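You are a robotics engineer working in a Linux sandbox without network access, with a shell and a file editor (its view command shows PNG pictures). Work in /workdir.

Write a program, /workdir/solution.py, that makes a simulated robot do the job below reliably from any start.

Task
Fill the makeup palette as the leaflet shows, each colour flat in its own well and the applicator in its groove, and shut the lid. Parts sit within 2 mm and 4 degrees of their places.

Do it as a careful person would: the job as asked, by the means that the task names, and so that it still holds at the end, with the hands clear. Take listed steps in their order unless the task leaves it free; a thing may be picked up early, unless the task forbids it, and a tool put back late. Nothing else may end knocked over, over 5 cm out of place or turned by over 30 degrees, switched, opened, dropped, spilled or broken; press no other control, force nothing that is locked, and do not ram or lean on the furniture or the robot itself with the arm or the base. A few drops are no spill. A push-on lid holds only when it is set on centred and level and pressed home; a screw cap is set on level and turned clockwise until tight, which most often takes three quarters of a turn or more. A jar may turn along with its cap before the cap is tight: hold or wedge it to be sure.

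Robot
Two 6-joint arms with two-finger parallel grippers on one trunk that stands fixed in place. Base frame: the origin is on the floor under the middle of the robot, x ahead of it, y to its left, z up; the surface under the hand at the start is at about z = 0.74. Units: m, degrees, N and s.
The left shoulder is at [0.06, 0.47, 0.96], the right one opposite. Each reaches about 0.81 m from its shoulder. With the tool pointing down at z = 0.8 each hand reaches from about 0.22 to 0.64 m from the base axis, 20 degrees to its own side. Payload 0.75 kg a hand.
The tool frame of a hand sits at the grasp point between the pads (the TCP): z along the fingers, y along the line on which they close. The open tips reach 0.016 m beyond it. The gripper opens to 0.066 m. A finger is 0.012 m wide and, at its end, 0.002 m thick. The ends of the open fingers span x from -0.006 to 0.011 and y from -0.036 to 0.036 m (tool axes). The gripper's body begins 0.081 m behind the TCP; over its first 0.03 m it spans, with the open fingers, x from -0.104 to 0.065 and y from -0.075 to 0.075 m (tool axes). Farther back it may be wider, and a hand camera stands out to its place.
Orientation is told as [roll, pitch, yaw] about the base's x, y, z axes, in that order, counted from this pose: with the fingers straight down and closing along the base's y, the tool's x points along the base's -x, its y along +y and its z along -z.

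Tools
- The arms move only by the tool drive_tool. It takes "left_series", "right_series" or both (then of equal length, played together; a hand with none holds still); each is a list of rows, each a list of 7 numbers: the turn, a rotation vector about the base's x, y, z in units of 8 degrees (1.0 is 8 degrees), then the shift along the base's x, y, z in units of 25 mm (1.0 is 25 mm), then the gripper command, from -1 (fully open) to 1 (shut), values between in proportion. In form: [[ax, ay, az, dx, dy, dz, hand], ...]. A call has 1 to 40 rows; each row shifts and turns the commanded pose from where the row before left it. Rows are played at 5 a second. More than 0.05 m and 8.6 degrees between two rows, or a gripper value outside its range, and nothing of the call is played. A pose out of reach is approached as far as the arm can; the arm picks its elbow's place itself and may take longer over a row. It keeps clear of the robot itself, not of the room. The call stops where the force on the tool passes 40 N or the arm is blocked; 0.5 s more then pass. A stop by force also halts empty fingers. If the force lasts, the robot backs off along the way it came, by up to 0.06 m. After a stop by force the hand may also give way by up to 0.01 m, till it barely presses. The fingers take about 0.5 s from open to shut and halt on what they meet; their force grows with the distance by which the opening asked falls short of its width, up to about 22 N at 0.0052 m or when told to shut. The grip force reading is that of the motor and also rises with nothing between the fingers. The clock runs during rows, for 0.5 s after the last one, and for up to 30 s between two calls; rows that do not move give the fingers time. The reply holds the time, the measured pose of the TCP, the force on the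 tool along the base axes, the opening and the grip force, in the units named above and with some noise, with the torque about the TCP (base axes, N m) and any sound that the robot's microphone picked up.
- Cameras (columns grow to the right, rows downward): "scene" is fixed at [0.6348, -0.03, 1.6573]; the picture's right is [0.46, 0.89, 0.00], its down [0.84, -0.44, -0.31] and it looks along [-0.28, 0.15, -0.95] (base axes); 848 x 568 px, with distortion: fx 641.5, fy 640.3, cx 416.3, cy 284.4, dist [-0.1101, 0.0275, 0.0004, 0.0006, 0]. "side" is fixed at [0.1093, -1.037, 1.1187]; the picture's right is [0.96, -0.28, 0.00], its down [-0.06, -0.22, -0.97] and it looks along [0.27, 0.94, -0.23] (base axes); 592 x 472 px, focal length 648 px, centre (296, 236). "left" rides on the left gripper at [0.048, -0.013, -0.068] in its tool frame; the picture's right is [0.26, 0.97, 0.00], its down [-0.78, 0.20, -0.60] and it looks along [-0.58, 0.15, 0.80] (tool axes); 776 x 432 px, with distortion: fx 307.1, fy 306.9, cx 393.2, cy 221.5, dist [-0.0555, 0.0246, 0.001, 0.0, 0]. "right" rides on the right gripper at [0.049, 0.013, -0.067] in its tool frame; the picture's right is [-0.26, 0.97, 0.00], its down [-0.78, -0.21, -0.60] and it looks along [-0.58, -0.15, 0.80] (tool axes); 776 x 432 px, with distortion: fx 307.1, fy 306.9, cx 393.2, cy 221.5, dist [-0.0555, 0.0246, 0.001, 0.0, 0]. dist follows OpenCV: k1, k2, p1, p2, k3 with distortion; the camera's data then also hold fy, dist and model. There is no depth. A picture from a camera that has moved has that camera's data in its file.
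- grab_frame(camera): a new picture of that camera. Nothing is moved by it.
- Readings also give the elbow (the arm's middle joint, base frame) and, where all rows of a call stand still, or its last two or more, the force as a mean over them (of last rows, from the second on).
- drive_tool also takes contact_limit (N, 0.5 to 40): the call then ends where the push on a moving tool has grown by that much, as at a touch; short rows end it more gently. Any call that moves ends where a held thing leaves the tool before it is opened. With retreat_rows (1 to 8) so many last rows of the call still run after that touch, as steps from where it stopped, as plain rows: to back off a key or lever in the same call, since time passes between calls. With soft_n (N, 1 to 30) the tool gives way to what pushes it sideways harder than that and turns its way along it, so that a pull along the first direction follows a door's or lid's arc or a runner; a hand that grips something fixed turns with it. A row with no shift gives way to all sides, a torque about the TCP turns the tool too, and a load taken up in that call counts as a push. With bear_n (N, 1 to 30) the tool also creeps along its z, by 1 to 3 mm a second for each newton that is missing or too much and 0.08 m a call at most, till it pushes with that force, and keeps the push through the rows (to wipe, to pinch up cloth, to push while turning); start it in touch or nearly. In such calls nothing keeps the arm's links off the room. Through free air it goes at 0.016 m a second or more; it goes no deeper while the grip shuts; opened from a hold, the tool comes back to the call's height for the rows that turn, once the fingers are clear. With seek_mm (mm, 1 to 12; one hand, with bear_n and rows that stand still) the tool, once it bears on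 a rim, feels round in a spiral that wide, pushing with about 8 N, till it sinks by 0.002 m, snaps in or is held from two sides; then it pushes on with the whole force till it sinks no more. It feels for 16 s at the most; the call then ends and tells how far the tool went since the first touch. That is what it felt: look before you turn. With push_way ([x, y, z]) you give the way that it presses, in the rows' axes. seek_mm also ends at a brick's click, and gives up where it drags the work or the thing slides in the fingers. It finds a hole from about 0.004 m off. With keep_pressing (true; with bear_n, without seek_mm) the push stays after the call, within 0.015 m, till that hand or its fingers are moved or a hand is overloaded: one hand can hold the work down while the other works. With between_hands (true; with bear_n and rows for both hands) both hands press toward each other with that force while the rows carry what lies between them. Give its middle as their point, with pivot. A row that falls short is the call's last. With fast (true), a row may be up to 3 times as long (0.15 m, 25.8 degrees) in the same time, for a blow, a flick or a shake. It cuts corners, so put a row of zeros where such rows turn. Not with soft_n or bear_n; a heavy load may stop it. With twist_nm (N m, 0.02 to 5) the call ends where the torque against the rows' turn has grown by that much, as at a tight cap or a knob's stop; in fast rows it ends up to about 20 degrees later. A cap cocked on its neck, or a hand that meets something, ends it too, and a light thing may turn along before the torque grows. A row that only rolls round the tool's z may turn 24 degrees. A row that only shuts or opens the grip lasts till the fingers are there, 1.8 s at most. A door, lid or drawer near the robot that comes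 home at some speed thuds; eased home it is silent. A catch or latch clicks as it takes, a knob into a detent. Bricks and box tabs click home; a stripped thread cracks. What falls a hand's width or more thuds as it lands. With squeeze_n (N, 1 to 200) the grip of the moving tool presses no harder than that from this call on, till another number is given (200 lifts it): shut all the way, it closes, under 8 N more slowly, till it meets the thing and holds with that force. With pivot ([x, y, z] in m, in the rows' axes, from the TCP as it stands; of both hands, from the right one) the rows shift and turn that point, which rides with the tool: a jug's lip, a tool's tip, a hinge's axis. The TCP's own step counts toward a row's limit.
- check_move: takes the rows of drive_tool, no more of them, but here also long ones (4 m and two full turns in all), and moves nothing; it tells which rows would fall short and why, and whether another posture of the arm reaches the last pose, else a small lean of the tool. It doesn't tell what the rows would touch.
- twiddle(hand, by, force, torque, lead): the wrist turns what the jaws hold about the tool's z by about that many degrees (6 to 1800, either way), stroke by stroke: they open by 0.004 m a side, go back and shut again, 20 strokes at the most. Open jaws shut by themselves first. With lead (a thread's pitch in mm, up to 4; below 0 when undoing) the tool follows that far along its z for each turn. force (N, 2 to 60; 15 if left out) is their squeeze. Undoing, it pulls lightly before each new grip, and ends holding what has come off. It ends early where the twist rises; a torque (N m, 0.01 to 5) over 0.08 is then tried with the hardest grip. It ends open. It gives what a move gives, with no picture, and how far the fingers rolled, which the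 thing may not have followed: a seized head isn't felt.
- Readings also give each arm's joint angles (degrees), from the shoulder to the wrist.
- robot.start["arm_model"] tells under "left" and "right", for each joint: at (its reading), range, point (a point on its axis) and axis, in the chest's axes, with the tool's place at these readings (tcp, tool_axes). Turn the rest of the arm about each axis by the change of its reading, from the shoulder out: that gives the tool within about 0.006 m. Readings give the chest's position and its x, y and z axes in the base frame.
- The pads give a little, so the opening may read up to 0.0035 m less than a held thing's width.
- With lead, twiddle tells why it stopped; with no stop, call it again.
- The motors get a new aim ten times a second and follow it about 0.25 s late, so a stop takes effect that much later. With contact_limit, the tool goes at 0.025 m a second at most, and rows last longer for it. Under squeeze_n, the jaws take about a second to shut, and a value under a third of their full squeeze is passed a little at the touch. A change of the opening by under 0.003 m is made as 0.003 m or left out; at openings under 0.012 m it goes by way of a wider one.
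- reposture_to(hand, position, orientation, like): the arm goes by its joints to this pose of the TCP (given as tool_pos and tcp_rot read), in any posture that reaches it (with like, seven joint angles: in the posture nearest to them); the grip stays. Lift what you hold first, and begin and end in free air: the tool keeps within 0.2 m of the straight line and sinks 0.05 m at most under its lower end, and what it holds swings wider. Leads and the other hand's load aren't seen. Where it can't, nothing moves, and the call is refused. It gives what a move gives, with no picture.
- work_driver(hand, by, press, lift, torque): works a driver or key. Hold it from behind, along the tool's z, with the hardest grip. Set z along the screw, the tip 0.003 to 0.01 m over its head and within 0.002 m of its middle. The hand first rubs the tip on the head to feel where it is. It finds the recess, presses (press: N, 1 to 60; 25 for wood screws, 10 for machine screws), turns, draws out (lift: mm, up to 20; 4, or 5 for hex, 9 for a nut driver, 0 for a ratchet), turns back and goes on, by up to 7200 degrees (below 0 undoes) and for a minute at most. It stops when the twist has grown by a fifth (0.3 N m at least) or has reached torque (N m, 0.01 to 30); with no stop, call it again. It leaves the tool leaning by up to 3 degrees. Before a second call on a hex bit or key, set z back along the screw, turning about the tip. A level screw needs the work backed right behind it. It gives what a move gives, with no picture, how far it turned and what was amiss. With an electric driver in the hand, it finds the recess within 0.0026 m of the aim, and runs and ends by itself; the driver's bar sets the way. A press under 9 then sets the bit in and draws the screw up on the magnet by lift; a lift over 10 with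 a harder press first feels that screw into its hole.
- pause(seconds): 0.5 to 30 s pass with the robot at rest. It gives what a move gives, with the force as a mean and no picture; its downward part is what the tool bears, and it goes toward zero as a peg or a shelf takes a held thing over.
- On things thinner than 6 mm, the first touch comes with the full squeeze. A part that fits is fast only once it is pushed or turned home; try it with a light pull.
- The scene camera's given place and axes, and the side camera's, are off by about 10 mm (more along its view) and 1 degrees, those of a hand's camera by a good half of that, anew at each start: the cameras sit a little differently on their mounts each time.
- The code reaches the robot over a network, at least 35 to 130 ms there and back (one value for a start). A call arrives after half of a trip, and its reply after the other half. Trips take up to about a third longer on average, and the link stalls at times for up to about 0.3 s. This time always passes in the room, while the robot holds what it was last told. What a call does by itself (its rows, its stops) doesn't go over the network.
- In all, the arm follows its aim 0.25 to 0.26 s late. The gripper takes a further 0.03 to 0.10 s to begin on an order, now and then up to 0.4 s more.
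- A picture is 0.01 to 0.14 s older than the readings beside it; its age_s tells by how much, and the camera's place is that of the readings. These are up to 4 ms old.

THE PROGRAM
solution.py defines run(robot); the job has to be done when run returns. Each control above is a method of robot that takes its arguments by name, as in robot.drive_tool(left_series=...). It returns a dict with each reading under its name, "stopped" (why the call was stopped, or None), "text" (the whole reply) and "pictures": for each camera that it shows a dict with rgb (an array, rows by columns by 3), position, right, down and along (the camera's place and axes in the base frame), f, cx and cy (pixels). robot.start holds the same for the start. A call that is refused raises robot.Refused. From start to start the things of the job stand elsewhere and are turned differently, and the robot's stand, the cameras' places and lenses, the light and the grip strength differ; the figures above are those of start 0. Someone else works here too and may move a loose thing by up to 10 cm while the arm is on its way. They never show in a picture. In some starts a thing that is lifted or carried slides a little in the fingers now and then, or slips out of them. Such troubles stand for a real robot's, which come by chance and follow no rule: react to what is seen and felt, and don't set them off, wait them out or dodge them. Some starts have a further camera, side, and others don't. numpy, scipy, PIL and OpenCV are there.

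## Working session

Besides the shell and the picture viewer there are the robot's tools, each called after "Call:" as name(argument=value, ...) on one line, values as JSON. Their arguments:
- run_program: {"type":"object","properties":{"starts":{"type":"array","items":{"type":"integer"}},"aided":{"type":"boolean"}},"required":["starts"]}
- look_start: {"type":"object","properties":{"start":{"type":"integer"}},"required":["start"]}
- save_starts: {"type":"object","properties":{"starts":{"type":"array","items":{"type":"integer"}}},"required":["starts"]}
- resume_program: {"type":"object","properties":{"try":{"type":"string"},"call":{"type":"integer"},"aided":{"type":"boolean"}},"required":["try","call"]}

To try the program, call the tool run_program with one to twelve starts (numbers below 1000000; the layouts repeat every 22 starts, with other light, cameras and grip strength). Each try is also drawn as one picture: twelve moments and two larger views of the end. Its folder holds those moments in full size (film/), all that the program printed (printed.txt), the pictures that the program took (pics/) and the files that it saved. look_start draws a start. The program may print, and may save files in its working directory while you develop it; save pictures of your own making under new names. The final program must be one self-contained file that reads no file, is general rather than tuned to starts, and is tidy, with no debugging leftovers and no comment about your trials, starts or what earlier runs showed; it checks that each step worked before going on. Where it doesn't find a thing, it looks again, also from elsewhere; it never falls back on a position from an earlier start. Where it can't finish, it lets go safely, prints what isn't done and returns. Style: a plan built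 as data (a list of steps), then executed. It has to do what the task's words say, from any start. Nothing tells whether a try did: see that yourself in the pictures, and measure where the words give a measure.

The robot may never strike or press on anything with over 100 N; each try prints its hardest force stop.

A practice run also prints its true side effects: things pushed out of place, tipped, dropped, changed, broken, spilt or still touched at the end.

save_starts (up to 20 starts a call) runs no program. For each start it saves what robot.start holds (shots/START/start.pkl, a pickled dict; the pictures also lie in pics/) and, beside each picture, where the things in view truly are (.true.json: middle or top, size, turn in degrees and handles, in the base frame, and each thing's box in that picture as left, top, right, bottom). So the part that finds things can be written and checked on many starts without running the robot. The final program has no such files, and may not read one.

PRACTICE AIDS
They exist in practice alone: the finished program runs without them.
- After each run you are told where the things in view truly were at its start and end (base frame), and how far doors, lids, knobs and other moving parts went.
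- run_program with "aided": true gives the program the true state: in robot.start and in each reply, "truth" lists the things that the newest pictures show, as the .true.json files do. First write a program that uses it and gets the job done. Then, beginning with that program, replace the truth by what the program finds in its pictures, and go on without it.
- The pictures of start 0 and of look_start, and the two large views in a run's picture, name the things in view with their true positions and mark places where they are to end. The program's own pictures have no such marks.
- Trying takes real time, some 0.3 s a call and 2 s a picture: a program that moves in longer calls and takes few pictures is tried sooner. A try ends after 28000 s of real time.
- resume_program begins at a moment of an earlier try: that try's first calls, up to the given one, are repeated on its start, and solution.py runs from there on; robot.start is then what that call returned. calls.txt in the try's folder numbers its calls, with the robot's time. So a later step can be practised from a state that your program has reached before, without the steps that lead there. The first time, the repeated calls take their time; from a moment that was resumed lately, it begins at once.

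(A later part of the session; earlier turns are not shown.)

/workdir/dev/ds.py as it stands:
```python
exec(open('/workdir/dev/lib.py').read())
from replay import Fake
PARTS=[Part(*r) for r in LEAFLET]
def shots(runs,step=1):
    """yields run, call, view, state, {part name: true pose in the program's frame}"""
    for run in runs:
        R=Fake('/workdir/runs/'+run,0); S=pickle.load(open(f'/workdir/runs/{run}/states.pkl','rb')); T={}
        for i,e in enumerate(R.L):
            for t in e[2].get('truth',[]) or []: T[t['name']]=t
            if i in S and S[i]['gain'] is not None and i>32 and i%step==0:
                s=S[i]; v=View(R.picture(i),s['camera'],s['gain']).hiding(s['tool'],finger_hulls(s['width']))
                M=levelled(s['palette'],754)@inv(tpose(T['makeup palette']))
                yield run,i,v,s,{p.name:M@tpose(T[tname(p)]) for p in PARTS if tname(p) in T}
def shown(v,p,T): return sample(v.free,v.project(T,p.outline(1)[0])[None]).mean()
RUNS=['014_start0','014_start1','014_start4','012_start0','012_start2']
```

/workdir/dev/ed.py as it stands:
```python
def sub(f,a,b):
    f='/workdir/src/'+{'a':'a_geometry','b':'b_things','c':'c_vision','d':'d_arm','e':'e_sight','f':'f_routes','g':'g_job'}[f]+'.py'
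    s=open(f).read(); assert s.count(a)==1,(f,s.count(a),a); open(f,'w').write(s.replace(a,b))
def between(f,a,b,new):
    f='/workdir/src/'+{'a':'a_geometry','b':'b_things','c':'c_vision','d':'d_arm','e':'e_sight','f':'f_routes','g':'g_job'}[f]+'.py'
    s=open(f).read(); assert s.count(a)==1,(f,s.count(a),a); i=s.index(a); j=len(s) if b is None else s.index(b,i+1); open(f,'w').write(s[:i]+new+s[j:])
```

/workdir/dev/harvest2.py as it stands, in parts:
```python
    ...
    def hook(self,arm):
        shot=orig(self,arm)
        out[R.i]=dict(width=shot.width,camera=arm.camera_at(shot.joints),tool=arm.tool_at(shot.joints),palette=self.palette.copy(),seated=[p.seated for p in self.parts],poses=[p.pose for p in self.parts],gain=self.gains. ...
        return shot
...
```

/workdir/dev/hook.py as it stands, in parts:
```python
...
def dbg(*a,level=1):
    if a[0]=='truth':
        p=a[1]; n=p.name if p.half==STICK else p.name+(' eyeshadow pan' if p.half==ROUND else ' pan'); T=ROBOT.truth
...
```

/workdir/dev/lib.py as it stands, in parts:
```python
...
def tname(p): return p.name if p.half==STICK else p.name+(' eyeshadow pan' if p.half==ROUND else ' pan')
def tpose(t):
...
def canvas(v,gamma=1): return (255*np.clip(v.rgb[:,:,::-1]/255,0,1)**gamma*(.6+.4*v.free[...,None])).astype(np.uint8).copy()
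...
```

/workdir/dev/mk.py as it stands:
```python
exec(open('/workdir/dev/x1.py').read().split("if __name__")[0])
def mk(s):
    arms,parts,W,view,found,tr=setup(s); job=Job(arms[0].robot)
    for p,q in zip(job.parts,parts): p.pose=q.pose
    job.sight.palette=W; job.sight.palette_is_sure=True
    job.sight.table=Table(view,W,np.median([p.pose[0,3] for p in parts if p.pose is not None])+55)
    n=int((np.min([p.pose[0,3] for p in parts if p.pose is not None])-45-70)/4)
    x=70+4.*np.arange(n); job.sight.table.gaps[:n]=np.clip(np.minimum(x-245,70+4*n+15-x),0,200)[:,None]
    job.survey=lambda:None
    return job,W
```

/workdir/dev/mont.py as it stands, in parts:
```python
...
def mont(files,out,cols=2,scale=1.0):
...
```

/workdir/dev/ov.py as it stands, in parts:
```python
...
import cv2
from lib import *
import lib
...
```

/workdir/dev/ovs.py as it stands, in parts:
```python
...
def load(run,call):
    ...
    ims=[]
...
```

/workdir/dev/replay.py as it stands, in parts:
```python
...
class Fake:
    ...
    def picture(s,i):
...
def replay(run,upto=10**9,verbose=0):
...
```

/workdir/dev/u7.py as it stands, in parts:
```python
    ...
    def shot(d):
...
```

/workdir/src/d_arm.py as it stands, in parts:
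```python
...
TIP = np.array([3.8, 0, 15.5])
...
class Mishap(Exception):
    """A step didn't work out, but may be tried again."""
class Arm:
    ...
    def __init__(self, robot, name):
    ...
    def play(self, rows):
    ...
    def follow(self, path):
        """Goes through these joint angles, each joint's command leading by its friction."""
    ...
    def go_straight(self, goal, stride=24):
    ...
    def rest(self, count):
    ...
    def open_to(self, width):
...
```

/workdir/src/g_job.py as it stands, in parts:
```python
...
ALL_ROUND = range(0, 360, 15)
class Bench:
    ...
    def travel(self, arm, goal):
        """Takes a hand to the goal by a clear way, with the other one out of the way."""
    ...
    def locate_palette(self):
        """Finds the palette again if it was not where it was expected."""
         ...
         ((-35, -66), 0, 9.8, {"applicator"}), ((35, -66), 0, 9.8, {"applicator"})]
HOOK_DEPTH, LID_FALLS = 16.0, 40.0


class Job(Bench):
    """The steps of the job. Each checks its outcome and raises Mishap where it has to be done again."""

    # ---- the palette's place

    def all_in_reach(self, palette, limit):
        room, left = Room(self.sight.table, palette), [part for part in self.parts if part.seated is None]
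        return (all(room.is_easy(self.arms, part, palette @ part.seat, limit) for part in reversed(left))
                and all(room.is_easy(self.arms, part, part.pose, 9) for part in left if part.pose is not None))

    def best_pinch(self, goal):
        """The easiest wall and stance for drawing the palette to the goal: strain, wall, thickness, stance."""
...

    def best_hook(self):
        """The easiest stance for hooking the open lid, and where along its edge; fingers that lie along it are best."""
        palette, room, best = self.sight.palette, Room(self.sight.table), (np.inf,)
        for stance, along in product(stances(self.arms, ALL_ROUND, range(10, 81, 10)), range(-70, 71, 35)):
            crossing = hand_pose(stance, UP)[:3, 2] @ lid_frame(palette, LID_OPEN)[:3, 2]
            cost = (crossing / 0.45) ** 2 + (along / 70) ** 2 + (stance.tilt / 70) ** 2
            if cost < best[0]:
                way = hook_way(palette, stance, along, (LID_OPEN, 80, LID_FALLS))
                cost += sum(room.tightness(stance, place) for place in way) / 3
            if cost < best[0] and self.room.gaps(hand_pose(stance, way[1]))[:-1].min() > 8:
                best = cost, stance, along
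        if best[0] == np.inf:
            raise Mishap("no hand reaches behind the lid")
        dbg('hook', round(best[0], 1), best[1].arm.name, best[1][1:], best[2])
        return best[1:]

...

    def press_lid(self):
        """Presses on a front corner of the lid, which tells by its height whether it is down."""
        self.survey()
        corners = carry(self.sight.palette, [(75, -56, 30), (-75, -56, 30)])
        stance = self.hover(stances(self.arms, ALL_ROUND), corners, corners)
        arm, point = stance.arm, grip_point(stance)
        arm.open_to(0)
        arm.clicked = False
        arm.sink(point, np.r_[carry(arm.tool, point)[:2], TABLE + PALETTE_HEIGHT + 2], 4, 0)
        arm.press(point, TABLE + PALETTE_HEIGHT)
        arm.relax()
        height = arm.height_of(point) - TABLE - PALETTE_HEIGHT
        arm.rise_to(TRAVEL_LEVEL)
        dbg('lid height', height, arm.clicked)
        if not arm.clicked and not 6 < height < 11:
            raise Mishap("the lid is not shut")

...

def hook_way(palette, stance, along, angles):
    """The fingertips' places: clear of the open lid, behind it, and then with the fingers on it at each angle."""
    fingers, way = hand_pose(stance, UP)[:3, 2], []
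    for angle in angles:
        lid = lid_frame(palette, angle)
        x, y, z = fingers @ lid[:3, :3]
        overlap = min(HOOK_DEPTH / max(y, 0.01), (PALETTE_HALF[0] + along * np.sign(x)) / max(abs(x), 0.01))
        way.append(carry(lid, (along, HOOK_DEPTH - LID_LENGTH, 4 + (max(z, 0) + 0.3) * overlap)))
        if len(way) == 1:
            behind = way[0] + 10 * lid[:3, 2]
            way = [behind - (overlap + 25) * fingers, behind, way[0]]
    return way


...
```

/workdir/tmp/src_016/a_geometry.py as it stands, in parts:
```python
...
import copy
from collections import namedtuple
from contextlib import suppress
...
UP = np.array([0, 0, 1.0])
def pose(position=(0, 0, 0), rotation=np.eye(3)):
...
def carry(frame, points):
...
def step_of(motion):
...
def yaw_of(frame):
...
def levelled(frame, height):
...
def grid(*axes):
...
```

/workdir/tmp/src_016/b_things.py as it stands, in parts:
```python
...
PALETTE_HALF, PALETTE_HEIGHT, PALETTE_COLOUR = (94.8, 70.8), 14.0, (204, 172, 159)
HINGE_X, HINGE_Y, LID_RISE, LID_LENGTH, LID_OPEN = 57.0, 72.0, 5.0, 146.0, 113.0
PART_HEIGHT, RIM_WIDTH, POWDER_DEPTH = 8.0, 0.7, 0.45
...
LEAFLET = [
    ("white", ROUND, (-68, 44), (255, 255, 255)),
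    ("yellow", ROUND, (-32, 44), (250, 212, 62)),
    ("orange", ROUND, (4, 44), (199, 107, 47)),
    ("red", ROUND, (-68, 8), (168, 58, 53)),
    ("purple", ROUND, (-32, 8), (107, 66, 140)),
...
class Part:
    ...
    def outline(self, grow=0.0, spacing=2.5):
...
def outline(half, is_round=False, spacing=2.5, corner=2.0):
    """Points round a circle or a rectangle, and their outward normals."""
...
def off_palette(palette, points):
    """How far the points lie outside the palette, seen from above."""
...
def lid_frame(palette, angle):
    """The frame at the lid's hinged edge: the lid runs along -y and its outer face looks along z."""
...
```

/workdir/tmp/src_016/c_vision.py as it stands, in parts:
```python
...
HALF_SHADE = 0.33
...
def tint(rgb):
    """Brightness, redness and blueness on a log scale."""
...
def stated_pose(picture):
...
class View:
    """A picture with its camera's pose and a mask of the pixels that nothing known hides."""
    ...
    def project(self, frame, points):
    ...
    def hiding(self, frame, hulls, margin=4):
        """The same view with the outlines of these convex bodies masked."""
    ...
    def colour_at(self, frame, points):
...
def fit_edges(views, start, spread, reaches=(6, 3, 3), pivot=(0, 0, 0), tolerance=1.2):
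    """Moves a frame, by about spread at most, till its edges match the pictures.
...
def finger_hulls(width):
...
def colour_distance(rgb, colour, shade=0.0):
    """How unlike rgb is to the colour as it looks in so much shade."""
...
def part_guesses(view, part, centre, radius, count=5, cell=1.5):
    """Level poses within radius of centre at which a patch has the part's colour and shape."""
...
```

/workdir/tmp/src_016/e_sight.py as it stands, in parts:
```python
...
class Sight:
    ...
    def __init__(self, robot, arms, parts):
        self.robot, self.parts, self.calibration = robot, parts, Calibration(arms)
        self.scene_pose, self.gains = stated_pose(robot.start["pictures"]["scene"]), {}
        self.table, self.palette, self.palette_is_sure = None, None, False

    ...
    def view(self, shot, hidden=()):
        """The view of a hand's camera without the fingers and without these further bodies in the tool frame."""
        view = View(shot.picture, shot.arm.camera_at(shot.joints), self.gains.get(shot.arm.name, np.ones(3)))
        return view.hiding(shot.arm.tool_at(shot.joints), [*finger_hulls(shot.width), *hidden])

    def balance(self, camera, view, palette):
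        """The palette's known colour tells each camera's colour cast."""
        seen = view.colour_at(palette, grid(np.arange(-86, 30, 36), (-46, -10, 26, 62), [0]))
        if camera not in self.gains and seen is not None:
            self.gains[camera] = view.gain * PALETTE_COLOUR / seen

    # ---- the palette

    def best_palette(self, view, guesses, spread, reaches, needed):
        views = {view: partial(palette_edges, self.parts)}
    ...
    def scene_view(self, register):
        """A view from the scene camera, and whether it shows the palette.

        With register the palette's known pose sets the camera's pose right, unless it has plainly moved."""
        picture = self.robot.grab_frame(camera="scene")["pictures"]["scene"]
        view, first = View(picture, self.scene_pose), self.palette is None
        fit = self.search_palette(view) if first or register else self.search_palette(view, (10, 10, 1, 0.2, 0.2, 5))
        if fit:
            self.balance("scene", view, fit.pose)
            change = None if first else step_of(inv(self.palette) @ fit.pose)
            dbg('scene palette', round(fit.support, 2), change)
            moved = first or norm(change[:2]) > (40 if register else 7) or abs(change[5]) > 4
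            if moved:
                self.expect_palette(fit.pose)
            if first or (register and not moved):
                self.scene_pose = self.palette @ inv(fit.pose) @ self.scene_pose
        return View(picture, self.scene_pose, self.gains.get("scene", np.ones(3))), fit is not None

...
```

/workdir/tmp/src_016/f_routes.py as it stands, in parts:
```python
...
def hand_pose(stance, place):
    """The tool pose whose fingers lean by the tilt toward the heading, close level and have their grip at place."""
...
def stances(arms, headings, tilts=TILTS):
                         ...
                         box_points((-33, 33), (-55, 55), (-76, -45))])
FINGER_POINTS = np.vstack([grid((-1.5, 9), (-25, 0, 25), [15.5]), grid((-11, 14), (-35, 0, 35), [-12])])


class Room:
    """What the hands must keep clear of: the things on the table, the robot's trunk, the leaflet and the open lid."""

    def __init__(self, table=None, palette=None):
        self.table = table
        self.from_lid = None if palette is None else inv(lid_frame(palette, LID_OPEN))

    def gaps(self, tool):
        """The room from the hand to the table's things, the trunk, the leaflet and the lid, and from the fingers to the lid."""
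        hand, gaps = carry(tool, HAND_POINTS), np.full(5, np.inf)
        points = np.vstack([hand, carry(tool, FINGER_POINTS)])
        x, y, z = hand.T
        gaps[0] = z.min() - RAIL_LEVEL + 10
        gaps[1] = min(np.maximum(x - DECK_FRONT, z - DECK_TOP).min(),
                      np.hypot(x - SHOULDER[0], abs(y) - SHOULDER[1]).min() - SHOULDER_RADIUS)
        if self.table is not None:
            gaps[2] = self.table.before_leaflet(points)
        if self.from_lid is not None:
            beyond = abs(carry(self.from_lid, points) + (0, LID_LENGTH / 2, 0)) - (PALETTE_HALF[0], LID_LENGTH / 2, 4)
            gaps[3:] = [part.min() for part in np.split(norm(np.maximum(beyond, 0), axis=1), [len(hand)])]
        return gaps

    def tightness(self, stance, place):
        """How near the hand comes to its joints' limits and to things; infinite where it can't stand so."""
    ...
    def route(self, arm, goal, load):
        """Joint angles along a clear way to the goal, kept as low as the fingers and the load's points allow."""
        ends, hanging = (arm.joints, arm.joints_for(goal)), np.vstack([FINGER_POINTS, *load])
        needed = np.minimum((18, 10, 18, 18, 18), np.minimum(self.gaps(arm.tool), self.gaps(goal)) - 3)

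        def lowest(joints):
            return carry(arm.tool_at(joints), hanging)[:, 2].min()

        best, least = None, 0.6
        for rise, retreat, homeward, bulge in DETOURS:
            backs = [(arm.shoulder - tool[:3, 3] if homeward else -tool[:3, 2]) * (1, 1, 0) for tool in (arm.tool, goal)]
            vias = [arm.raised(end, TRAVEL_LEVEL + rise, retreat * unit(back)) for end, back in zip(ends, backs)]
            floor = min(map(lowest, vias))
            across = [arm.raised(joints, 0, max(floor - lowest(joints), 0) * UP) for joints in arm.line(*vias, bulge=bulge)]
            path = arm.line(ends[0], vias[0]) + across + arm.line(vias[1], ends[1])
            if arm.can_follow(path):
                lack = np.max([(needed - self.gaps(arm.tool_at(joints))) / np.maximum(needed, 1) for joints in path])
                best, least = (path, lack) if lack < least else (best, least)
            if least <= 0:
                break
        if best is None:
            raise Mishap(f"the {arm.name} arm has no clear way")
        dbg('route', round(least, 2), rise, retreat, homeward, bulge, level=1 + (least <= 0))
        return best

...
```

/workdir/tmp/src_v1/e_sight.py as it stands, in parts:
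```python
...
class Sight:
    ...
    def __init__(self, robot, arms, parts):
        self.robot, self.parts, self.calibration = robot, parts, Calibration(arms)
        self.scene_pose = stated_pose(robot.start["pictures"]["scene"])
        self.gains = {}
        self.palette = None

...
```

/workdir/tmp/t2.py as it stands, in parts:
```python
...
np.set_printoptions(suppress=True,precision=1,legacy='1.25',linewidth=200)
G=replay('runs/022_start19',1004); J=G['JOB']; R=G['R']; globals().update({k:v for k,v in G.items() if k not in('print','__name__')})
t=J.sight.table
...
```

```bash
cd /workdir; rm -rf tmp/src_022; cp -r src tmp/src_022; cat > tmp/e1.py <<'E'
exec(open('dev/ed.py').read())
sub('b','57.0, 72.0, 5.0, 146.0, 113.0','57.0, 72.0, 5.0, 146.0, 115.0')
sub('f','''FINGER_POINTS = np.vstack([grid((-1.5, 9), (-25, 0, 25), [15.5]), grid((-11, 14), (-35, 0, 35), [-12])])
''','''OPEN_FINGERS, SHUT_FINGERS = (np.vstack([grid((-1.5, 9), (-half, 0, half), [15.5]),
                                         grid((-11, 14), (-half - 11, 0, half + 11), [-12])]) for half in (25, 2))
''')
sub('f','''    def __init__(self, table=None, palette=None):
        self.table = table
''','''    def __init__(self, table=None, palette=None, fingers=OPEN_FINGERS):
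        self.table, self.fingers = table, fingers
''')
sub('f','carry(tool, FINGER_POINTS)])','carry(tool, self.fingers)])')
sub('f','np.vstack([FINGER_POINTS, *load])','np.vstack([self.fingers, *load])')
between('g','    def best_hook(self):','    def press_lid(self):','''    def best_hook(self, palette):
        """The easiest stance for hooking the open lid, and where along its edge; fingers that lie along it are best."""
        room, lid_room, best = Room(self.sight.table, None, SHUT_FINGERS), Room(None, palette), Hook(np.inf, None, None)
        hooks = []
        for stance in stances(self.arms, ALL_ROUND, range(10, 81, 10)):
            crossing = hand_pose(stance, UP)[:3, 2] @ lid_frame(palette, LID_OPEN)[:3, 2]
            hooks += [Hook((crossing / 0.45) ** 2 + (along / 70) ** 2 + (stance.tilt / 70) ** 2, stance, along)
                      for along in (0, -35, 35, -65, 65, -80, 80)]
        for strain, stance, along in sorted(hooks, key=lambda hook: hook.strain):
            if strain >= best.strain:
                break
            way = hook_way(palette, stance, along, (LID_OPEN, 80, LID_FALLS))
            for place in way:
                strain += room.tightness(stance, place) / 3 if strain < best.strain else 0
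            if strain < best.strain and lid_room.gaps(hand_pose(stance, way[2]))[3] > 8:
                best = Hook(strain, stance, along)
        return best

    def shut_lid(self):
        """Tips the lid with the shut fingertips till it sinks by itself; the catch clicks as it takes."""
        self.locate_palette()
        strain, stance, along = self.best_hook(self.sight.palette)
        if strain == np.inf:
            raise Mishap("no hand reaches behind the lid")
        dbg('hook', round(strain, 1), stance.arm.name, stance[1:], along)
        arm, way = stance.arm, hook_way(self.sight.palette, stance, along, np.arange(LID_OPEN, LID_FALLS, -3))
        clear, ready, behind, *arc = (hand_pose(stance, place) for place in way)
        arm.open_to(0)
        self.travel(arm, clear)
        arm.go_straight(ready, 6)
        dbg('ready', step_of(inv(ready) @ arm.tool))
        arm.go_straight(behind, 6)
        dbg('behind', step_of(inv(behind) @ arm.tool))
        arm.clicked = False
        arm.follow(list(map(arm.joints_for, arc)))
        arm.play(arm.rest(15))
        dbg('lid', arm.clicked, ROBOT.truth.get('palette lid', {}).get('now'))
        if not arm.clicked:
            self.press_lid()

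''')
sub('g','''HOOK_DEPTH, LID_FALLS = 16.0, 40.0
''','''HOOK_DEPTH, LID_FALLS = 15.0, 40.0

Hook = namedtuple("Hook", "strain stance along")
''')
sub('g','''"""The fingertips' places: clear of the open lid, behind it, and then with the fingers on it at each angle."""''','''"""The fingertips' places: far from and near to the open lid's edge, behind it, and on it at each angle."""''')
sub('g','''            way = [behind - (overlap + 25) * fingers, behind, way[0]]''','''            way = [behind - (overlap + 28) * fingers, behind - (overlap + 8) * fingers, behind, way[0]]''')
E
python3 tmp/e1.py; cat > dev/h1.py <<'E'
exec(open('/workdir/dev/mk.py').read())
np.set_printoptions(legacy='1.25')
for s in map(int,sys.argv[1:] or range(22)):
    job,W=mk(s); t=job.sight.table; near=abs(t.marks-W[1,3])<130; o=[]
    for dx in (0,15,30):
        t0=time.time(); h=job.best_hook(pose((dx,0,0))@W); o.append(f'{h.strain:5.1f} '+(f'{h.stance.arm.name[0]} {h.stance[1:]} {h.along}' if h.stance else '')+f' {time.time()-t0:.0f}s')
    print(f'{s:2} ({W[0,3]:4.0f},{W[1,3]:4.0f}) {yaw_of(W):5.0f} foot {t.foot[near].min()-W[0,3]:.0f}',' | '.join(o),flush=True)
E
time python3 dev/h1.py
```

```text
 0 ( 456,  -7)   -91 foot 150   2.3 r (True, 50, 75) 65 0s |   2.5 r (True, 60, 75) 65 0s |   2.9 r (False, 60, 75) 80 1s
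 1 ( 510, -95)   -82 foot 124   4.1 l (True, 70, 300) -80 1s |   4.9 l (True, 70, 300) -80 1s |   inf  1s
 2 ( 454,   9)   -97 foot 128   2.0 r (True, 40, 75) 65 0s |   2.1 r (True, 50, 75) 65 0s |   2.3 r (True, 60, 75) 65 0s
 3 ( 505, -55)   -95 foot 245   2.5 r (True, 60, 75) 65 1s |   2.9 r (True, 60, 75) 80 1s |   3.3 r (False, 70, 60) 65 1s
 4 ( 478,-125)  -171 foot 160   0.1 r (True, 20, 105) 0 0s |   0.1 r (True, 20, 105) 0 0s |   0.1 r (True, 20, 105) 0 0s
 5 ( 485, -51)   -95 foot 121   4.7 l (False, 70, 300) -80 1s |   5.5 l (False, 70, 300) -80 1s |   inf  1s
 6 ( 463, -99)   -97 foot 239   1.4 r (True, 30, 75) 35 0s |   1.7 r (True, 50, 90) 65 0s |   2.0 r (True, 40, 75) 65 0s
 7 ( 501, -92)   -97 foot 149   2.0 r (True, 50, 75) 65 0s |   2.3 r (True, 60, 75) 65 0s |   2.7 r (True, 60, 75) 80 1s
 8 ( 503,  41)   -97 foot 195   3.2 r (False, 70, 60) 65 1s |   3.5 r (False, 70, 60) 80 1s |   3.8 r (False, 70, 60) 80 1s
 9 ( 490, -46)   -87 foot 160   3.1 r (False, 60, 75) 80 1s |   3.6 r (False, 70, 75) 80 1s |   4.1 r (True, 60, 60) 80 1s
10 ( 453, -34)   175 foot 157   0.1 r (True, 20, 90) 0 0s |   0.1 r (True, 20, 90) 0 0s |   0.1 r (True, 20, 75) 0 0s
11 ( 509,  -5)   -96 foot 141   2.9 r (True, 60, 75) 80 1s |   3.3 r (False, 70, 60) 65 1s |   3.6 r (False, 70, 60) 80 1s
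12 ( 461,  33)   -89 foot 205   2.3 l (True, 50, 285) -65 0s |   3.1 l (False, 50, 285) -80 1s |   3.9 l (True, 60, 300) -80 1s
13 ( 490, -38)   -96 foot 160   2.2 r (True, 50, 75) 65 0s |   2.5 r (True, 60, 75) 65 0s |   2.9 r (True, 60, 75) 80 1s
14 ( 511,  -9)   -94 foot 183   3.3 r (False, 70, 75) 80 1s |   3.6 r (False, 70, 60) 65 1s |   3.9 r (False, 70, 60) 80 1s
15 ( 538,   7)    79 foot 176   0.2 l (True, 30, 330) 0 0s |   0.4 r (True, 40, 30) 0 0s |   0.4 r (True, 40, 30) 0 0s
16 ( 447,-112)   -93 foot 111   2.7 r (False, 80, 90) 80 1s |   3.0 r (False, 80, 75) 80 1s |   2.9 r (False, 80, 75) 80 1s
17 ( 437,-100)  -104 foot 229   0.7 r (True, 30, 90) 0 0s |   0.7 r (True, 40, 90) 35 0s |   0.8 r (True, 40, 90) 35 0s
18 ( 444,-162)   -88 foot 146   2.0 r (True, 50, 90) 65 0s |   2.2 r (True, 50, 90) 80 0s |   2.6 r (False, 60, 90) 80 0s
19 ( 497,  45)   -85 foot 157   3.1 l (False, 60, 285) -80 1s |   3.8 l (False, 70, 300) -80 1s |   inf  1s
20 ( 486,-111)   -91 foot 184   2.3 r (True, 40, 75) 65 0s |   2.5 r (True, 50, 75) 65 0s |   2.9 r (False, 60, 75) 80 1s
21 ( 441, -38)   -94 foot 149   1.6 r (False, 50, 90) 65 0s |   1.9 r (True, 50, 90) 65 0s |   2.2 r (True, 50, 75) 65 0s
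real	0m45.472s
user	0m45.347s
sys	0m0.279s
```

```bash
cd /workdir; cat > tmp/e2.py <<'E'
exec(open('dev/ed.py').read())
between('g','    def best_hook(self, palette):','        arm.open_to(0)\n        self.travel(arm, clear)','''    def best_hook(self, palette):
        """The easiest way to hook the open lid, or None. Fingers that lie along the lid are best."""
        room, lid_room, hooks = Room(self.sight.table, None, SHUT_FINGERS), Room(None, palette), []
        for stance in stances(self.arms, ALL_ROUND, range(10, 81, 10)):
            crossing = hand_pose(stance, UP)[:3, 2] @ lid_frame(palette, LID_OPEN)[:3, 2]
            hooks += [Hook((crossing / 0.45) ** 2 + (along / 70) ** 2 + (stance.tilt / 70) ** 2 + depth / 40,
                           stance, along, depth) for along, depth in HOOK_PLACES]
        best, least = None, np.inf
        for hook in sorted(hooks, key=lambda hook: hook.strain):
            if hook.strain >= least:
                break
            way, strain = hook_way(palette, hook, (LID_OPEN, 80, LID_FALLS)), hook.strain
            for place in way:
                strain += room.tightness(hook.stance, place) / 3 if strain < least else 0
            if strain < least and lid_room.gaps(hand_pose(hook.stance, way[2]))[3] > 8:
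                best, least = hook, strain
        dbg('hook', round(least, 1), best and (best.stance.arm.name, best.stance[1:], best[2:]))
        return best

    def shut_lid(self):
        """Tips the lid with the shut fingertips till it sinks by itself; the catch clicks as it takes."""
        self.locate_palette()
        hook = self.best_hook(self.sight.palette)
        if hook is None:
            raise Mishap("no hand reaches behind the lid")
        arm, way = hook.stance.arm, hook_way(self.sight.palette, hook, np.arange(LID_OPEN, LID_FALLS, -3))
        clear, ready, behind, *arc = (hand_pose(hook.stance, place) for place in way)
''')
sub('g','''HOOK_DEPTH, LID_FALLS = 15.0, 40.0

Hook = namedtuple("Hook", "strain stance along")
''','''
# Places behind the open lid for the fingertips: how far from its middle, and how far below its free edge.
HOOK_PLACES = [(along, 15) for along in (0, -35, 35, -65, 65, -80, 80)] + [(-80, 45), (80, 45)]
LID_FALLS = 40.0

Hook = namedtuple("Hook", "strain stance along depth")
''')
sub('g','def hook_way(palette, stance, along, angles):','def hook_way(palette, hook, angles):')
sub('g','''    fingers, way = hand_pose(stance, UP)[:3, 2], []
''','''    _, stance, along, depth = hook
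    fingers, way = hand_pose(stance, UP)[:3, 2], []
''')
sub('g','min(HOOK_DEPTH / max(y, 0.01)','min(depth / max(y, 0.01)')
sub('g','(along, HOOK_DEPTH - LID_LENGTH,','(along, depth - LID_LENGTH,')
E
python3 tmp/e2.py; cat > dev/h1.py <<'E'
exec(open('/workdir/dev/mk.py').read())
np.set_printoptions(legacy='1.25'); VERBOSE=1
for s in map(int,sys.argv[1:] or range(22)):
    VERBOSE=0; job,W=mk(s); t=job.sight.table; near=abs(t.marks-W[1,3])<130; o=[]
    print(f'{s:2} ({W[0,3]:4.0f},{W[1,3]:4.0f}) {yaw_of(W):5.0f} foot {t.foot[near].min()-W[0,3]:.0f}')
    VERBOSE=1
    for dx in (0,15,30,45,60): job.best_hook(pose((dx,0,0))@W)
E
time python3 dev/h1.py 1 5 19 16 8
```

```text
 1 ( 510, -95)   -82 foot 124
hook 4.5 ('left', (True, 70, 300), (-80, 15))
hook 5.3 ('left', (True, 70, 300), (-80, 15))
hook inf None
hook inf None
hook inf None
 5 ( 485, -51)   -95 foot 121
hook 5.0 ('left', (False, 70, 300), (-80, 15))
hook 5.9 ('left', (False, 70, 300), (-80, 15))
hook inf None
hook inf None
hook inf None
19 ( 497,  45)   -85 foot 157
hook 3.5 ('left', (False, 60, 285), (-80, 15))
hook 4.1 ('left', (False, 70, 300), (-80, 15))
hook 6.1 ('left', (False, 70, 300), (-80, 45))
hook inf None
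hook inf None
16 ( 447,-112)   -93 foot 111
hook 3.1 ('right', (False, 80, 90), (80, 15))
hook 3.3 ('right', (False, 80, 75), (80, 15))
hook 3.3 ('right', (False, 80, 75), (80, 15))
hook 3.3 ('right', (False, 80, 75), (80, 15))
hook 3.5 ('right', (False, 80, 75), (80, 15))
 8 ( 503,  41)   -97 foot 195
hook 3.6 ('right', (False, 70, 60), (65, 15))
hook 3.9 ('right', (False, 70, 60), (80, 15))
hook 4.2 ('right', (False, 70, 60), (80, 15))
hook 5.0 ('right', (True, 70, 60), (80, 15))
hook inf None
real	0m26.259s
user	0m26.340s
sys	0m0.108s
```

```bash
cd /workdir; cat > tmp/t3.py <<'E'
exec(open('/workdir/dev/ovs.py').read().split("if __name__")[0])
np.set_printoptions(legacy='1.25',precision=2,suppress=True)
for run in sys.argv[1:]:
    R=Fake('/workdir/runs/'+run,0); S=pickle.load(open(f'/workdir/runs/{run}/states.pkl','rb'))
    for arm in('left','right'):
        ks=[k for k in sorted(S) if S[k]['arm']==arm and S[k]['gain'] is not None]; rows=[]
        first=[k for k in sorted(S) if S[k]['arm']==arm][2]
        for k in [first]+ks[::3]:
            s=S[k]; v=View(R.picture(k),s['camera']).hiding(s['tool'],finger_hulls(s['width']))
            c=v.colour_at(s['palette'] if k!=first else S[ks[0]]['palette'],grid(np.arange(-86,30,36),(-46,-10,26,62),[0]))
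            if c is not None: rows.append([c[0],np.log(c[0]/c[1]),np.log(c[2]/c[1])])
        rows=np.array(rows); print(run[4:],arm,len(rows),'first',rows[0],'R',np.percentile(rows[:,0],(10,50,90)).round(),'rg',np.percentile(rows[:,1],(10,50,90)),'bg',np.percentile(rows[:,2],(10,50,90)))
E
python3 tmp/t3.py $(cd runs; ls -d 022*)
```

```text
start10 left 20 first [217.7    0.16  -0.08] R [198. 211. 222.] rg [0.15 0.18 0.19] bg [-0.09 -0.08 -0.08]
start10 right 19 first [162.41   0.24  -0.12] R [160. 182. 203.] rg [0.2  0.23 0.24] bg [-0.13 -0.12 -0.11]
start11 left 31 first [254.2    0.08  -0.17] R [238. 254. 255.] rg [0.12 0.19 0.25] bg [-0.18 -0.17 -0.16]
start11 right 9 first [253.22   0.23  -0.18] R [189. 242. 255.] rg [0.13 0.23 0.24] bg [-0.21 -0.18 -0.16]
start13 left 18 first [177.89   0.23  -0.15] R [178. 190. 214.] rg [0.21 0.22 0.22] bg [-0.15 -0.14 -0.14]
start13 right 8 first [162.82   0.19  -0.14] R [156. 168. 185.] rg [0.18 0.19 0.19] bg [-0.16 -0.15 -0.13]
start14 left 20 first [183.27   0.29  -0.16] R [138. 176. 194.] rg [0.3  0.31 0.33] bg [-0.2  -0.19 -0.17]
start14 right 10 first [180.37   0.29  -0.18] R [155. 171. 209.] rg [0.29 0.3  0.31] bg [-0.18 -0.17 -0.15]
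start17 left 14 first [207.68   0.2   -0.12] R [194. 209. 228.] rg [0.19 0.2  0.2 ] bg [-0.13 -0.13 -0.12]
start17 right 17 first [182.41   0.24  -0.19] R [205. 223. 250.] rg [0.2  0.22 0.23] bg [-0.19 -0.18 -0.16]
start18 left 10 first [234.92   0.21  -0.1 ] R [208. 216. 240.] rg [0.2  0.2  0.21] bg [-0.1  -0.1  -0.09]
start18 right 13 first [226.42   0.21  -0.09] R [192. 220. 242.] rg [0.17 0.2  0.21] bg [-0.11 -0.1  -0.09]
start19 left 18 first [226.     0.19  -0.16] R [188. 207. 227.] rg [0.17 0.2  0.21] bg [-0.17 -0.16 -0.15]
start19 right 14 first [195.22   0.17  -0.12] R [178. 191. 208.] rg [0.17 0.18 0.19] bg [-0.15 -0.13 -0.12]
start20 left 9 first [231.56   0.25  -0.14] R [231. 239. 249.] rg [0.23 0.25 0.26] bg [-0.15 -0.14 -0.14]
start20 right 18 first [215.36   0.24  -0.13] R [172. 181. 213.] rg [0.22 0.24 0.25] bg [-0.16 -0.14 -0.13]
start3 left 13 first [242.13   0.15  -0.11] R [224. 235. 241.] rg [0.16 0.19 0.2 ] bg [-0.12 -0.12 -0.11]
start3 right 14 first [222.96   0.19  -0.12] R [197. 217. 239.] rg [0.14 0.19 0.2 ] bg [-0.12 -0.12 -0.1 ]
start6 left 12 first [161.49   0.2   -0.06] R [171. 182. 189.] rg [0.2  0.2  0.21] bg [-0.06 -0.06 -0.05]
start6 right 18 first [196.89   0.19  -0.1 ] R [149. 169. 198.] rg [0.17 0.19 0.2 ] bg [-0.13 -0.11 -0.1 ]
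start7 left 13 first [190.5    0.25  -0.14] R [171. 190. 196.] rg [0.24 0.25 0.26] bg [-0.16 -0.14 -0.14]
start7 right 15 first [112.8    0.3   -0.21] R [154. 177. 203.] rg [0.24 0.27 0.29] bg [-0.18 -0.16 -0.14]
start9 left 29 first [226.81   0.21  -0.14] R [200. 219. 230.] rg [0.19 0.21 0.23] bg [-0.14 -0.13 -0.12]
start9 right 43 first [162.19   0.27  -0.15] R [168. 184. 202.] rg [0.22 0.24 0.24] bg [-0.16 -0.15 -0.13]
```

```bash
cd /workdir; cat > tmp/e3.py <<'E'
exec(open('dev/ed.py').read())
between('e','    def balance(self, camera, view, palette):','    # ---- the palette','''    def balance(self, camera, view, palette):
        """The palette's known colour tells each camera's brightness and colour cast."""
        seen = view.colour_at(palette, grid(np.arange(-86, 30, 36), (-46, -10, 26, 62), [0]))
        if seen is not None:
            red, green, blue = seen / view.gain
            self.colours[camera].append((red if red < 245 else max(red, 1.24 * green), green, blue))      # if washed out
            self.gains[camera] = PALETTE_COLOUR / np.median(self.colours[camera], 0)

''')
sub('e','''        self.scene_pose, self.gains = stated_pose(robot.start["pictures"]["scene"]), {}
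''','''        self.scene_pose = stated_pose(robot.start["pictures"]["scene"])
        self.colours, self.gains = defaultdict(list), defaultdict(partial(np.ones, 3))
''')
sub('e','self.gains.get(shot.arm.name, np.ones(3))','self.gains[shot.arm.name]')
sub('e','self.gains.get("scene", np.ones(3))','self.gains["scene"]')
sub('a','from collections import namedtuple','from collections import defaultdict, namedtuple')
E
python3 tmp/e3.py; cat > tmp/t4.py <<'E'
exec(open('/workdir/dev/ovs.py').read().split("if __name__")[0])
np.set_printoptions(legacy='1.25',precision=2,suppress=True)
from replay import replay
run='022_start19'; p=PARTS[9]
G=replay('runs/'+run,957); J=G['JOB']; R=G['R']
pickle.dump((J.sight.scene_pose,J.sight.gains['scene'],J.sight.palette),open('tmp/sc19.pkl','wb'))
E
time python3 tmp/t4.py; grep -n "highlighter" runs/022_start19/debug.txt | cut -c1-200 | head -30
```

```text
14:  [5] highlighter [ 536.2  -106.54  764.  ]
58:  [33] highlighter [ 526.15 -114.83  764.  ]
574:[487] grasp highlighter right [  1.  40. 361.] [ 1. 40.  4.] 2.1 [550.45 -15.68 756.78]
577:  [493] part highlighter 1.0 found [ 0.55  0.04 -0.75] lean 0.1 residual [ 0.05 -0.14 -0.65  0.36 -0.11  0.02] z 764.0
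578:  [495] part highlighter 1.0 found [ 0.24 -0.18 -0.86] lean 0.1 residual [ 0.13 -0.18 -0.71  0.59 -0.18  0.02] z 763.9
599:  [515] highlighter [536.27 -66.74 764.  ]
600:[515] grasp highlighter right [  1.  34. 358.] [ 1. 34.  4.] 3.1 [550.45 -15.68 756.78]
602:  [519] part highlighter 0.98 found [ 1.12  0.09 -4.51] lean 0.1 residual [ 0.3  -0.36 -4.28 -0.12 -1.07  0.04] z 763.8
603:  [521] part highlighter 1.0 found [-0.26 -0.67 -4.69] lean 10.0 residual [-0.67 -0.61 -3.89  1.41 -9.97  1.03] z 763.5
614:[532] MISHAP Mishap('the highlighter is not squarely between the fingers')
620:  [538] highlighter [534.94 -76.26 764.  ]
621:[538] grasp highlighter right [  1.  40. 360.] [ 1. 40.  4.] 4.0 [550.45 -15.68 756.78]
623:[542] part highlighter 1.0 found [-0.13  0.05 -9.55] lean 18.6 residual [-0.    0.    0.    0.46 18.63 -0.08] z 754.5
624:  [544] part highlighter 1.0 found [ 0.06  0.01 -0.48] lean 18.0 residual [ 0.02  0.02 -0.12  0.32 18.01 -0.07] z 754.2
657:[575] MISHAP Mishap("the fingers don't get round the highlighter")
658:[576] grasp highlighter right [  1.  34. 359.] [ 1. 34.  4.] 4.8 [550.45 -15.68 756.78]
660:  [579] part highlighter 1.0 found [ 0.18 -0.89  0.28] lean 18.4 residual [-0.    0.    0.    0.63 18.41 -0.1 ] z 754.6
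661:  [581] part highlighter 1.0 found [ 0.09 -0.32 -0.55] lean 17.8 residual [ 0.04 -0.15 -0.23  0.89 17.81 -0.11] z 754.3
709:[627] MISHAP Mishap("the fingers don't get round the highlighter")
710:[628] grasp highlighter right [  1.  34. 362.] [ 1. 34.  4.] 5.9 [550.45 -15.68 756.78]
712:  [631] part highlighter 1.0 found [-0.28  0.8   0.75] lean 18.6 residual [ 0.   -0.   -0.    0.51 18.68 -0.08] z 755.0
713:  [633] part highlighter 0.95 found [ 0.11 -0.13 -0.93] lean 17.7 residual [ 0.05 -0.06 -0.37  0.54 17.63  0.  ] z 754.5
756:[674] MISHAP Mishap("the fingers don't get round the highlighter")
762:[678] grasp highlighter right [  1.  40. 361.] [ 1. 40.  4.] 6.8 [550.45 -15.68 756.78]
764:  [682] part highlighter 1.0 found [-0.08  0.5  -0.76] lean 17.1 residual [-0.    0.    0.    0.55 17.19 -0.08] z 753.7
765:  [684] part highlighter 1.0 found [0.37 0.18 0.19] lean 17.1 residual [ 0.19  0.08  0.03  0.67 17.13 -0.1 ] z 753.9
799:[716] MISHAP Mishap("the fingers don't get round the highlighter")
805:[720] grasp highlighter right [  1.  34. 360.] [ 1. 34.  4.] 7.8 [550.45 -15.68 756.78]
807:  [724] part highlighter 0.97 found [-0.38  0.47  0.17] lean 17.5 residual [-0.    0.    0.   -0.15 17.55  0.02] z 754.1
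808:  [726] part highlighter 1.0 found [ 0.25 -0.29 -0.6 ] lean 17.1 residual [ 0.13 -0.15 -0.32  0.45 17.03 -0.04] z 753.8
real	1m10.182s
user	1m9.414s
sys	0m0.791s
```

```bash
cd /workdir; cat > tmp/t5.py <<'E'
exec(open('/workdir/dev/ovs.py').read().split("if __name__")[0])
np.set_printoptions(legacy='1.25',precision=2,suppress=True)
run='022_start19'; p=PARTS[9]; R=Fake('runs/'+run,0)
sp,sg,pal=pickle.load(open('tmp/sc19.pkl','rb'))
T={t['name']:t for e in R.L[:957] for t in e[2].get('truth') or []}; H=tpose(T['highlighter pan']); print(H[:3,3],yaw_of(H))
views=[(956,View(R.picture(956),sp,sg))]+[(c,load(run,c)[0]) for c in (818,960,967,975)]
ims=[]
for c,v in views:
    g=part_guesses(v,p,np.r_[H[:2,3],764.],60); print(c,'gain',v.gain,'guesses',[(x[:2,3],round(yaw_of(x))) for x in g])
    for s in [H]+g[:1]:
        far=norm((v.pose-s)[:3,3])>400
        f=fit_edges({v:partial(part_edges,p)},s,(5,5,.1,.1,.1,8) if far else (15,15,12,.3,.3,8),(3,2) if far else (10,6,3,3),tolerance=1)
        seen=v.colour_at(f.pose,grid(*(np.linspace(-0.6*h,0.6*h,7) for h in p.half),[0])); around=v.colour_at(f.pose,p.outline(9)[0])
        print('   ',round(f.support,2),f.count,f.pose[:3,3],'seen',seen,'around',around,None if seen is None else [(n,round(float(colour_distance(seen,np.array(cc),HALF_SHADE)),1)) for n,h,_,cc in LEAFLET if h==p.half], None if seen is None else colour_distance(seen,around))
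    px=v.project(H,[[0,0,0]])[0].astype(int); r=22 if c==956 else 70
    im=canvas(v); crop=cv2.getRectSubPix(im,(2*r,2*r),tuple(map(float,px))); ims.append(cv2.resize(crop,(300,300),interpolation=cv2.INTER_CUBIC))
mont(ims,'tmp/m.png',5)
E
time python3 tmp/t5.py
```

```text
[ 371. -140.  748.] 0.0
956 gain [0.89 0.88 0.96] guesses [(array([ 388. , -139.5]), 90), (array([ 371.5, -138. ]), 0), (array([ 389.5, -127.5]), 90), (array([ 353.5, -138. ]), 0), (array([ 386.5, -151.5]), 80)]
    0.0 0 [ 371. -140.  748.] seen [218.12 221.63 220.84] around [211.44 189.77 146.95] [('highlighter', 1.6), ('blusher', 2.7), ('bronzer', 3.8)] 1.9363288513941188
    0.0 0 [ 388.  -139.5  764. ] seen [216.01 216.72 212.41] around [216.76 201.6  165.05] [('highlighter', 1.4), ('blusher', 2.7), ('bronzer', 3.7)] 1.4533365928134683
818 gain [1.06 1.08 1.12] guesses [(array([ 317.5, -166.5]), 90), (array([ 367., -144.]), 160), (array([ 326.5, -177. ]), 170), (array([ 329.5, -165. ]), 170), (array([ 377.5, -150. ]), 90)]
    0.5 33 [ 369.61 -139.52  748.08] seen [269.37 272.89 241.91] around [263.68 238.19 177.18] [('highlighter', 1.2), ('blusher', 3.2), ('bronzer', 3.9)] 1.3920255432463253
    0.0 0 [ 317.5 -166.5  764. ] seen [269.47 273.12 223.88] around [269.54 246.98 181.65] [('highlighter', 1.1), ('blusher', 3.4), ('bronzer', 3.7)] 0.9716772742109336
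960 gain [0.91 0.92 0.99] guesses [(array([ 374.5, -129. ]), 170), (array([ 386.5, -124.5]), 70), (array([ 362.5, -127.5]), 170), (array([ 424. , -139.5]), 170), (array([ 418., -129.]), 80)]
    0.71 30 [ 368.84 -140.28  748.33] seen [230.24 233.82 221.03] around [222.49 194.48 144.37] [('highlighter', 1.3), ('blusher', 2.9), ('bronzer', 3.8)] 1.8542258104318325
    0.66 27 [ 371.87 -132.02  765.24] seen [230.15 233.86 221.04] around [223.16 195.3  144.97] [('highlighter', 1.3), ('blusher', 2.9), ('bronzer', 3.8)] 1.850511922561866
967 gain [1.06 1.08 1.12] guesses [(array([ 374.5, -144. ]), 0), (array([ 362.5, -144. ]), 0), (array([ 385., -138.]), 90), (array([ 385., -150.]), 90), (array([ 350.5, -144. ]), 0)]
    0.67 44 [ 369.34 -140.4   747.41] seen [231.   242.94 217.94] around [214.79 193.88 146.05] [('highlighter', 1.2), ('blusher', 3.2), ('bronzer', 3.8)] 1.6019041710126616
    0.67 44 [ 369.42 -140.45  747.98] seen [231.02 242.95 217.98] around [214.88 193.94 146.01] [('highlighter', 1.2), ('blusher', 3.2), ('bronzer', 3.8)] 1.6044252158485044
975 gain [1.06 1.08 1.12] guesses [(array([ 374.5, -153. ]), 0), (array([ 385., -159.]), 90), (array([ 362.5, -153. ]), 0), (array([ 385., -147.]), 90), (array([ 374.5, -165. ]), 0)]
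    0.52 34 [ 370.35 -140.82  747.93] seen [243.74 256.89 233.37] around [224.28 198.25 143.16] [('highlighter', 1.3), ('blusher', 3.2), ('bronzer', 3.9)] 1.8853224570615226
    0.5 33 [ 371.41 -144.28  753.48] seen [243.68 256.94 233.51] around [224.94 199.43 143.49] [('highlighter', 1.3), ('blusher', 3.2), ('bronzer', 3.9)] 1.8869387245109737
real	0m1.482s
user	0m1.565s
sys	0m0.099s
```

View /workdir/tmp/m.png

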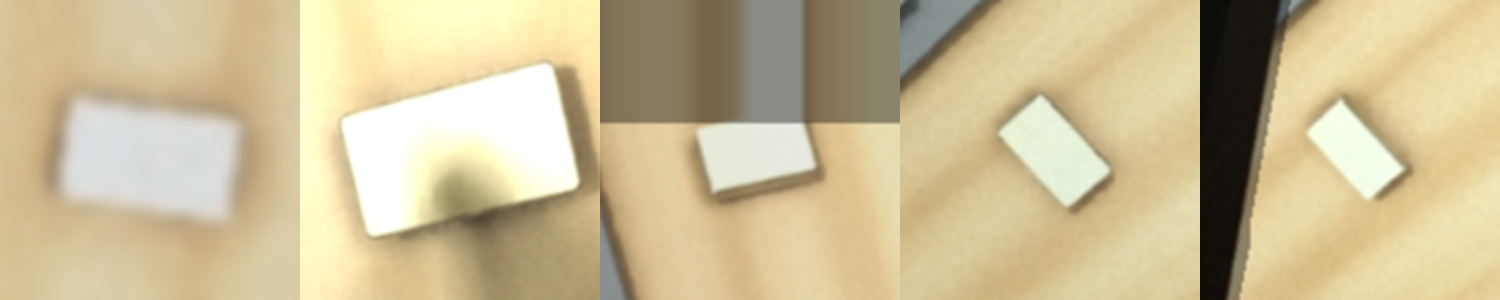

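```bash
cd /workdir; cat > dev/cache.py <<'E'
"""builds tmp/looks.pkl: for each run, list of (call, state with median gain, truth poses in the program's frame)"""
exec(open('/workdir/dev/ovs.py').read().split("if __name__")[0])
out={}
for run in sys.argv[1:]:
    R=Fake('/workdir/runs/'+run,0); S=pickle.load(open(f'/workdir/runs/{run}/states.pkl','rb')); T={}; cols={'left':[],'right':[]}; L=[]
    for i,e in enumerate(R.L):
        for t in e[2].get('truth',[]) or []: T[t['name']]=t
        if i in S and S[i]['gain'] is not None and i>32:
            s=dict(S[i]); v=View(R.picture(i),s['camera']).hiding(s['tool'],finger_hulls(s['width']))
            c=v.colour_at(s['palette'],grid(np.arange(-86,30,36),(-46,-10,26,62),[0]))
            if c is not None: cols[s['arm']].append((c[0] if c[0]<245 else max(c[0],1.24*c[1]),c[1],c[2]))
            M=levelled(s['palette'],754)@inv(tpose(T['makeup palette']))
            s['true']={p.name:(M@tpose(T[tname(p)]),T[tname(p)].get('tilt',0)) for p in PARTS if tname(p) in T}; s['call']=i; L.append(s)
    for s in L: s['gain']=PALETTE_COLOUR/np.median(cols[s['arm']],0)
    out[run]=L
old=pickle.load(open('tmp/looks.pkl','rb')) if os.path.exists('tmp/looks.pkl') else {}
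pickle.dump({**old,**out},open('tmp/looks.pkl','wb'))
E
cat > dev/lk.py <<'E'
exec(open('/workdir/dev/ovs.py').read().split("if __name__")[0])
np.set_printoptions(legacy='1.25',precision=2,suppress=True)
LOOKS=pickle.load(open('/workdir/tmp/looks.pkl','rb')); _F={}
def look(run,s):
    if run not in _F: _F[run]=Fake('/workdir/runs/'+run,0)
    return View(_F[run].picture(s['call']),s['camera'],s['gain']).hiding(s['tool'],finger_hulls(s['width']))
def where(s,p):
    T,tilt=s['true'][p.name]
    if norm(carry(inv(s['tool']),T[:3,3])-TIP)<14 and s['width']<2*max(p.half)+1 and abs(s['width']-2*p.half[1])<4 or abs(s['width']-2*p.half[0]+1.5)<2 and norm(carry(inv(s['tool']),T[:3,3])-TIP)<14: return 'held'
    if tilt>2: return 'lean'
    if off_palette(s['palette'],T[:3,3])<0: return 'seat' if abs(T[2,3]-757)<1.1 else 'other'
    return 'rail' if abs(T[2,3]-764)<1.1 else 'table' if abs(T[2,3]-748)<1.1 else 'other'
E
time python3 dev/cache.py $(cd runs; ls -d 022* 016*); cat > tmp/t6.py <<'E'
exec(open('/workdir/dev/lk.py').read())
acc={}
for run,L in LOOKS.items():
    for s in L[::2]:
        v=None
        for p in PARTS[:12]:
            if p.name not in s['true']: continue
            T=s['true'][p.name][0]; w=where(s,p)
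            if w in('lean','other') or norm((s['camera']-T)[:3,3])>220: continue
            v=v or look(run,s)
            if shown(v,p,T)<0.95: continue
            c=v.colour_at(T,grid(*(np.linspace(-0.5*h,0.5*h,7) for h in p.half),[0]))
            if c is not None: acc.setdefault(p.name,[]).append((run,s['call'],w,c,(c/s['gain']).max()))
pickle.dump(acc,open('tmp/cols.pkl','wb'))
for p in PARTS[:12]:
    A=acc[p.name]; t=tint(np.array([a[3] for a in A]))-tint(p.colour)
    bad=sum(min((colour_distance(a[3],np.array(c),HALF_SHADE),n) for n,h,_,c in LEAFLET if h==p.half)[1]!=p.name for a in A)
    print(f'{p.name:12}',len(A),'bad',bad,*[np.percentile(t[:,i],(2,50,98)) for i in range(3)],'d98',np.percentile([colour_distance(a[3],p.colour,HALF_SHADE) for a in A],98).round(1))
E
time python3 tmp/t6.py
```

```text
white        233 bad 0 [-0.45 -0.17  0.11] [-0.06  0.    0.02] [-0.08 -0.05  0.05] d98 1.2
yellow       217 bad 0 [-0.49 -0.22  0.01] [-0.08  0.01  0.04] [-0.14 -0.07  0.23] d98 1.1
orange       246 bad 1 [-0.36  0.08  0.3 ] [-0.15 -0.01  0.03] [-0.04  0.    0.12] d98 1.6
red          216 bad 0 [-0.43 -0.08  0.2 ] [0.03 0.07 0.12] [-0.03  0.01  0.04] d98 1.3
purple       259 bad 0 [-0.52  0.02  0.29] [-0.03 -0.    0.02] [-0.04  0.02  0.06] d98 1.6
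blue         240 bad 0 [-0.42  0.07  0.34] [-0.01  0.02  0.06] [-0.    0.03  0.07] d98 1.7
green        157 bad 0 [-0.69 -0.09  0.2 ] [-0.02  0.01  0.05] [-0.05 -0.    0.03] d98 1.3
brown        187 bad 0 [-0.49  0.15  0.45] [-0.03 -0.01  0.02] [-0.09  0.01  0.03] d98 1.9
black        221 bad 1 [-0.53  0.01  0.36] [-0.02  0.01  0.04] [-0.06 -0.01  0.02] d98 1.7
highlighter  90 bad 0 [-0.39 -0.1   0.1 ] [-0.1   0.02  0.05] [-0.1  -0.06  0.1 ] d98 1.3
blusher      103 bad 0 [-0.88 -0.15  0.04] [-0.13  0.16  0.23] [-0.01  0.03  0.05] d98 1.9
bronzer      83 bad 0 [-0.65  0.07  0.29] [-0.04 -0.01  0.03] [-0.04  0.02  0.04] d98 1.6
real	0m32.762s
user	0m31.848s
sys	0m0.689s

real	0m21.353s
user	0m19.675s
sys	0m1.842s
```

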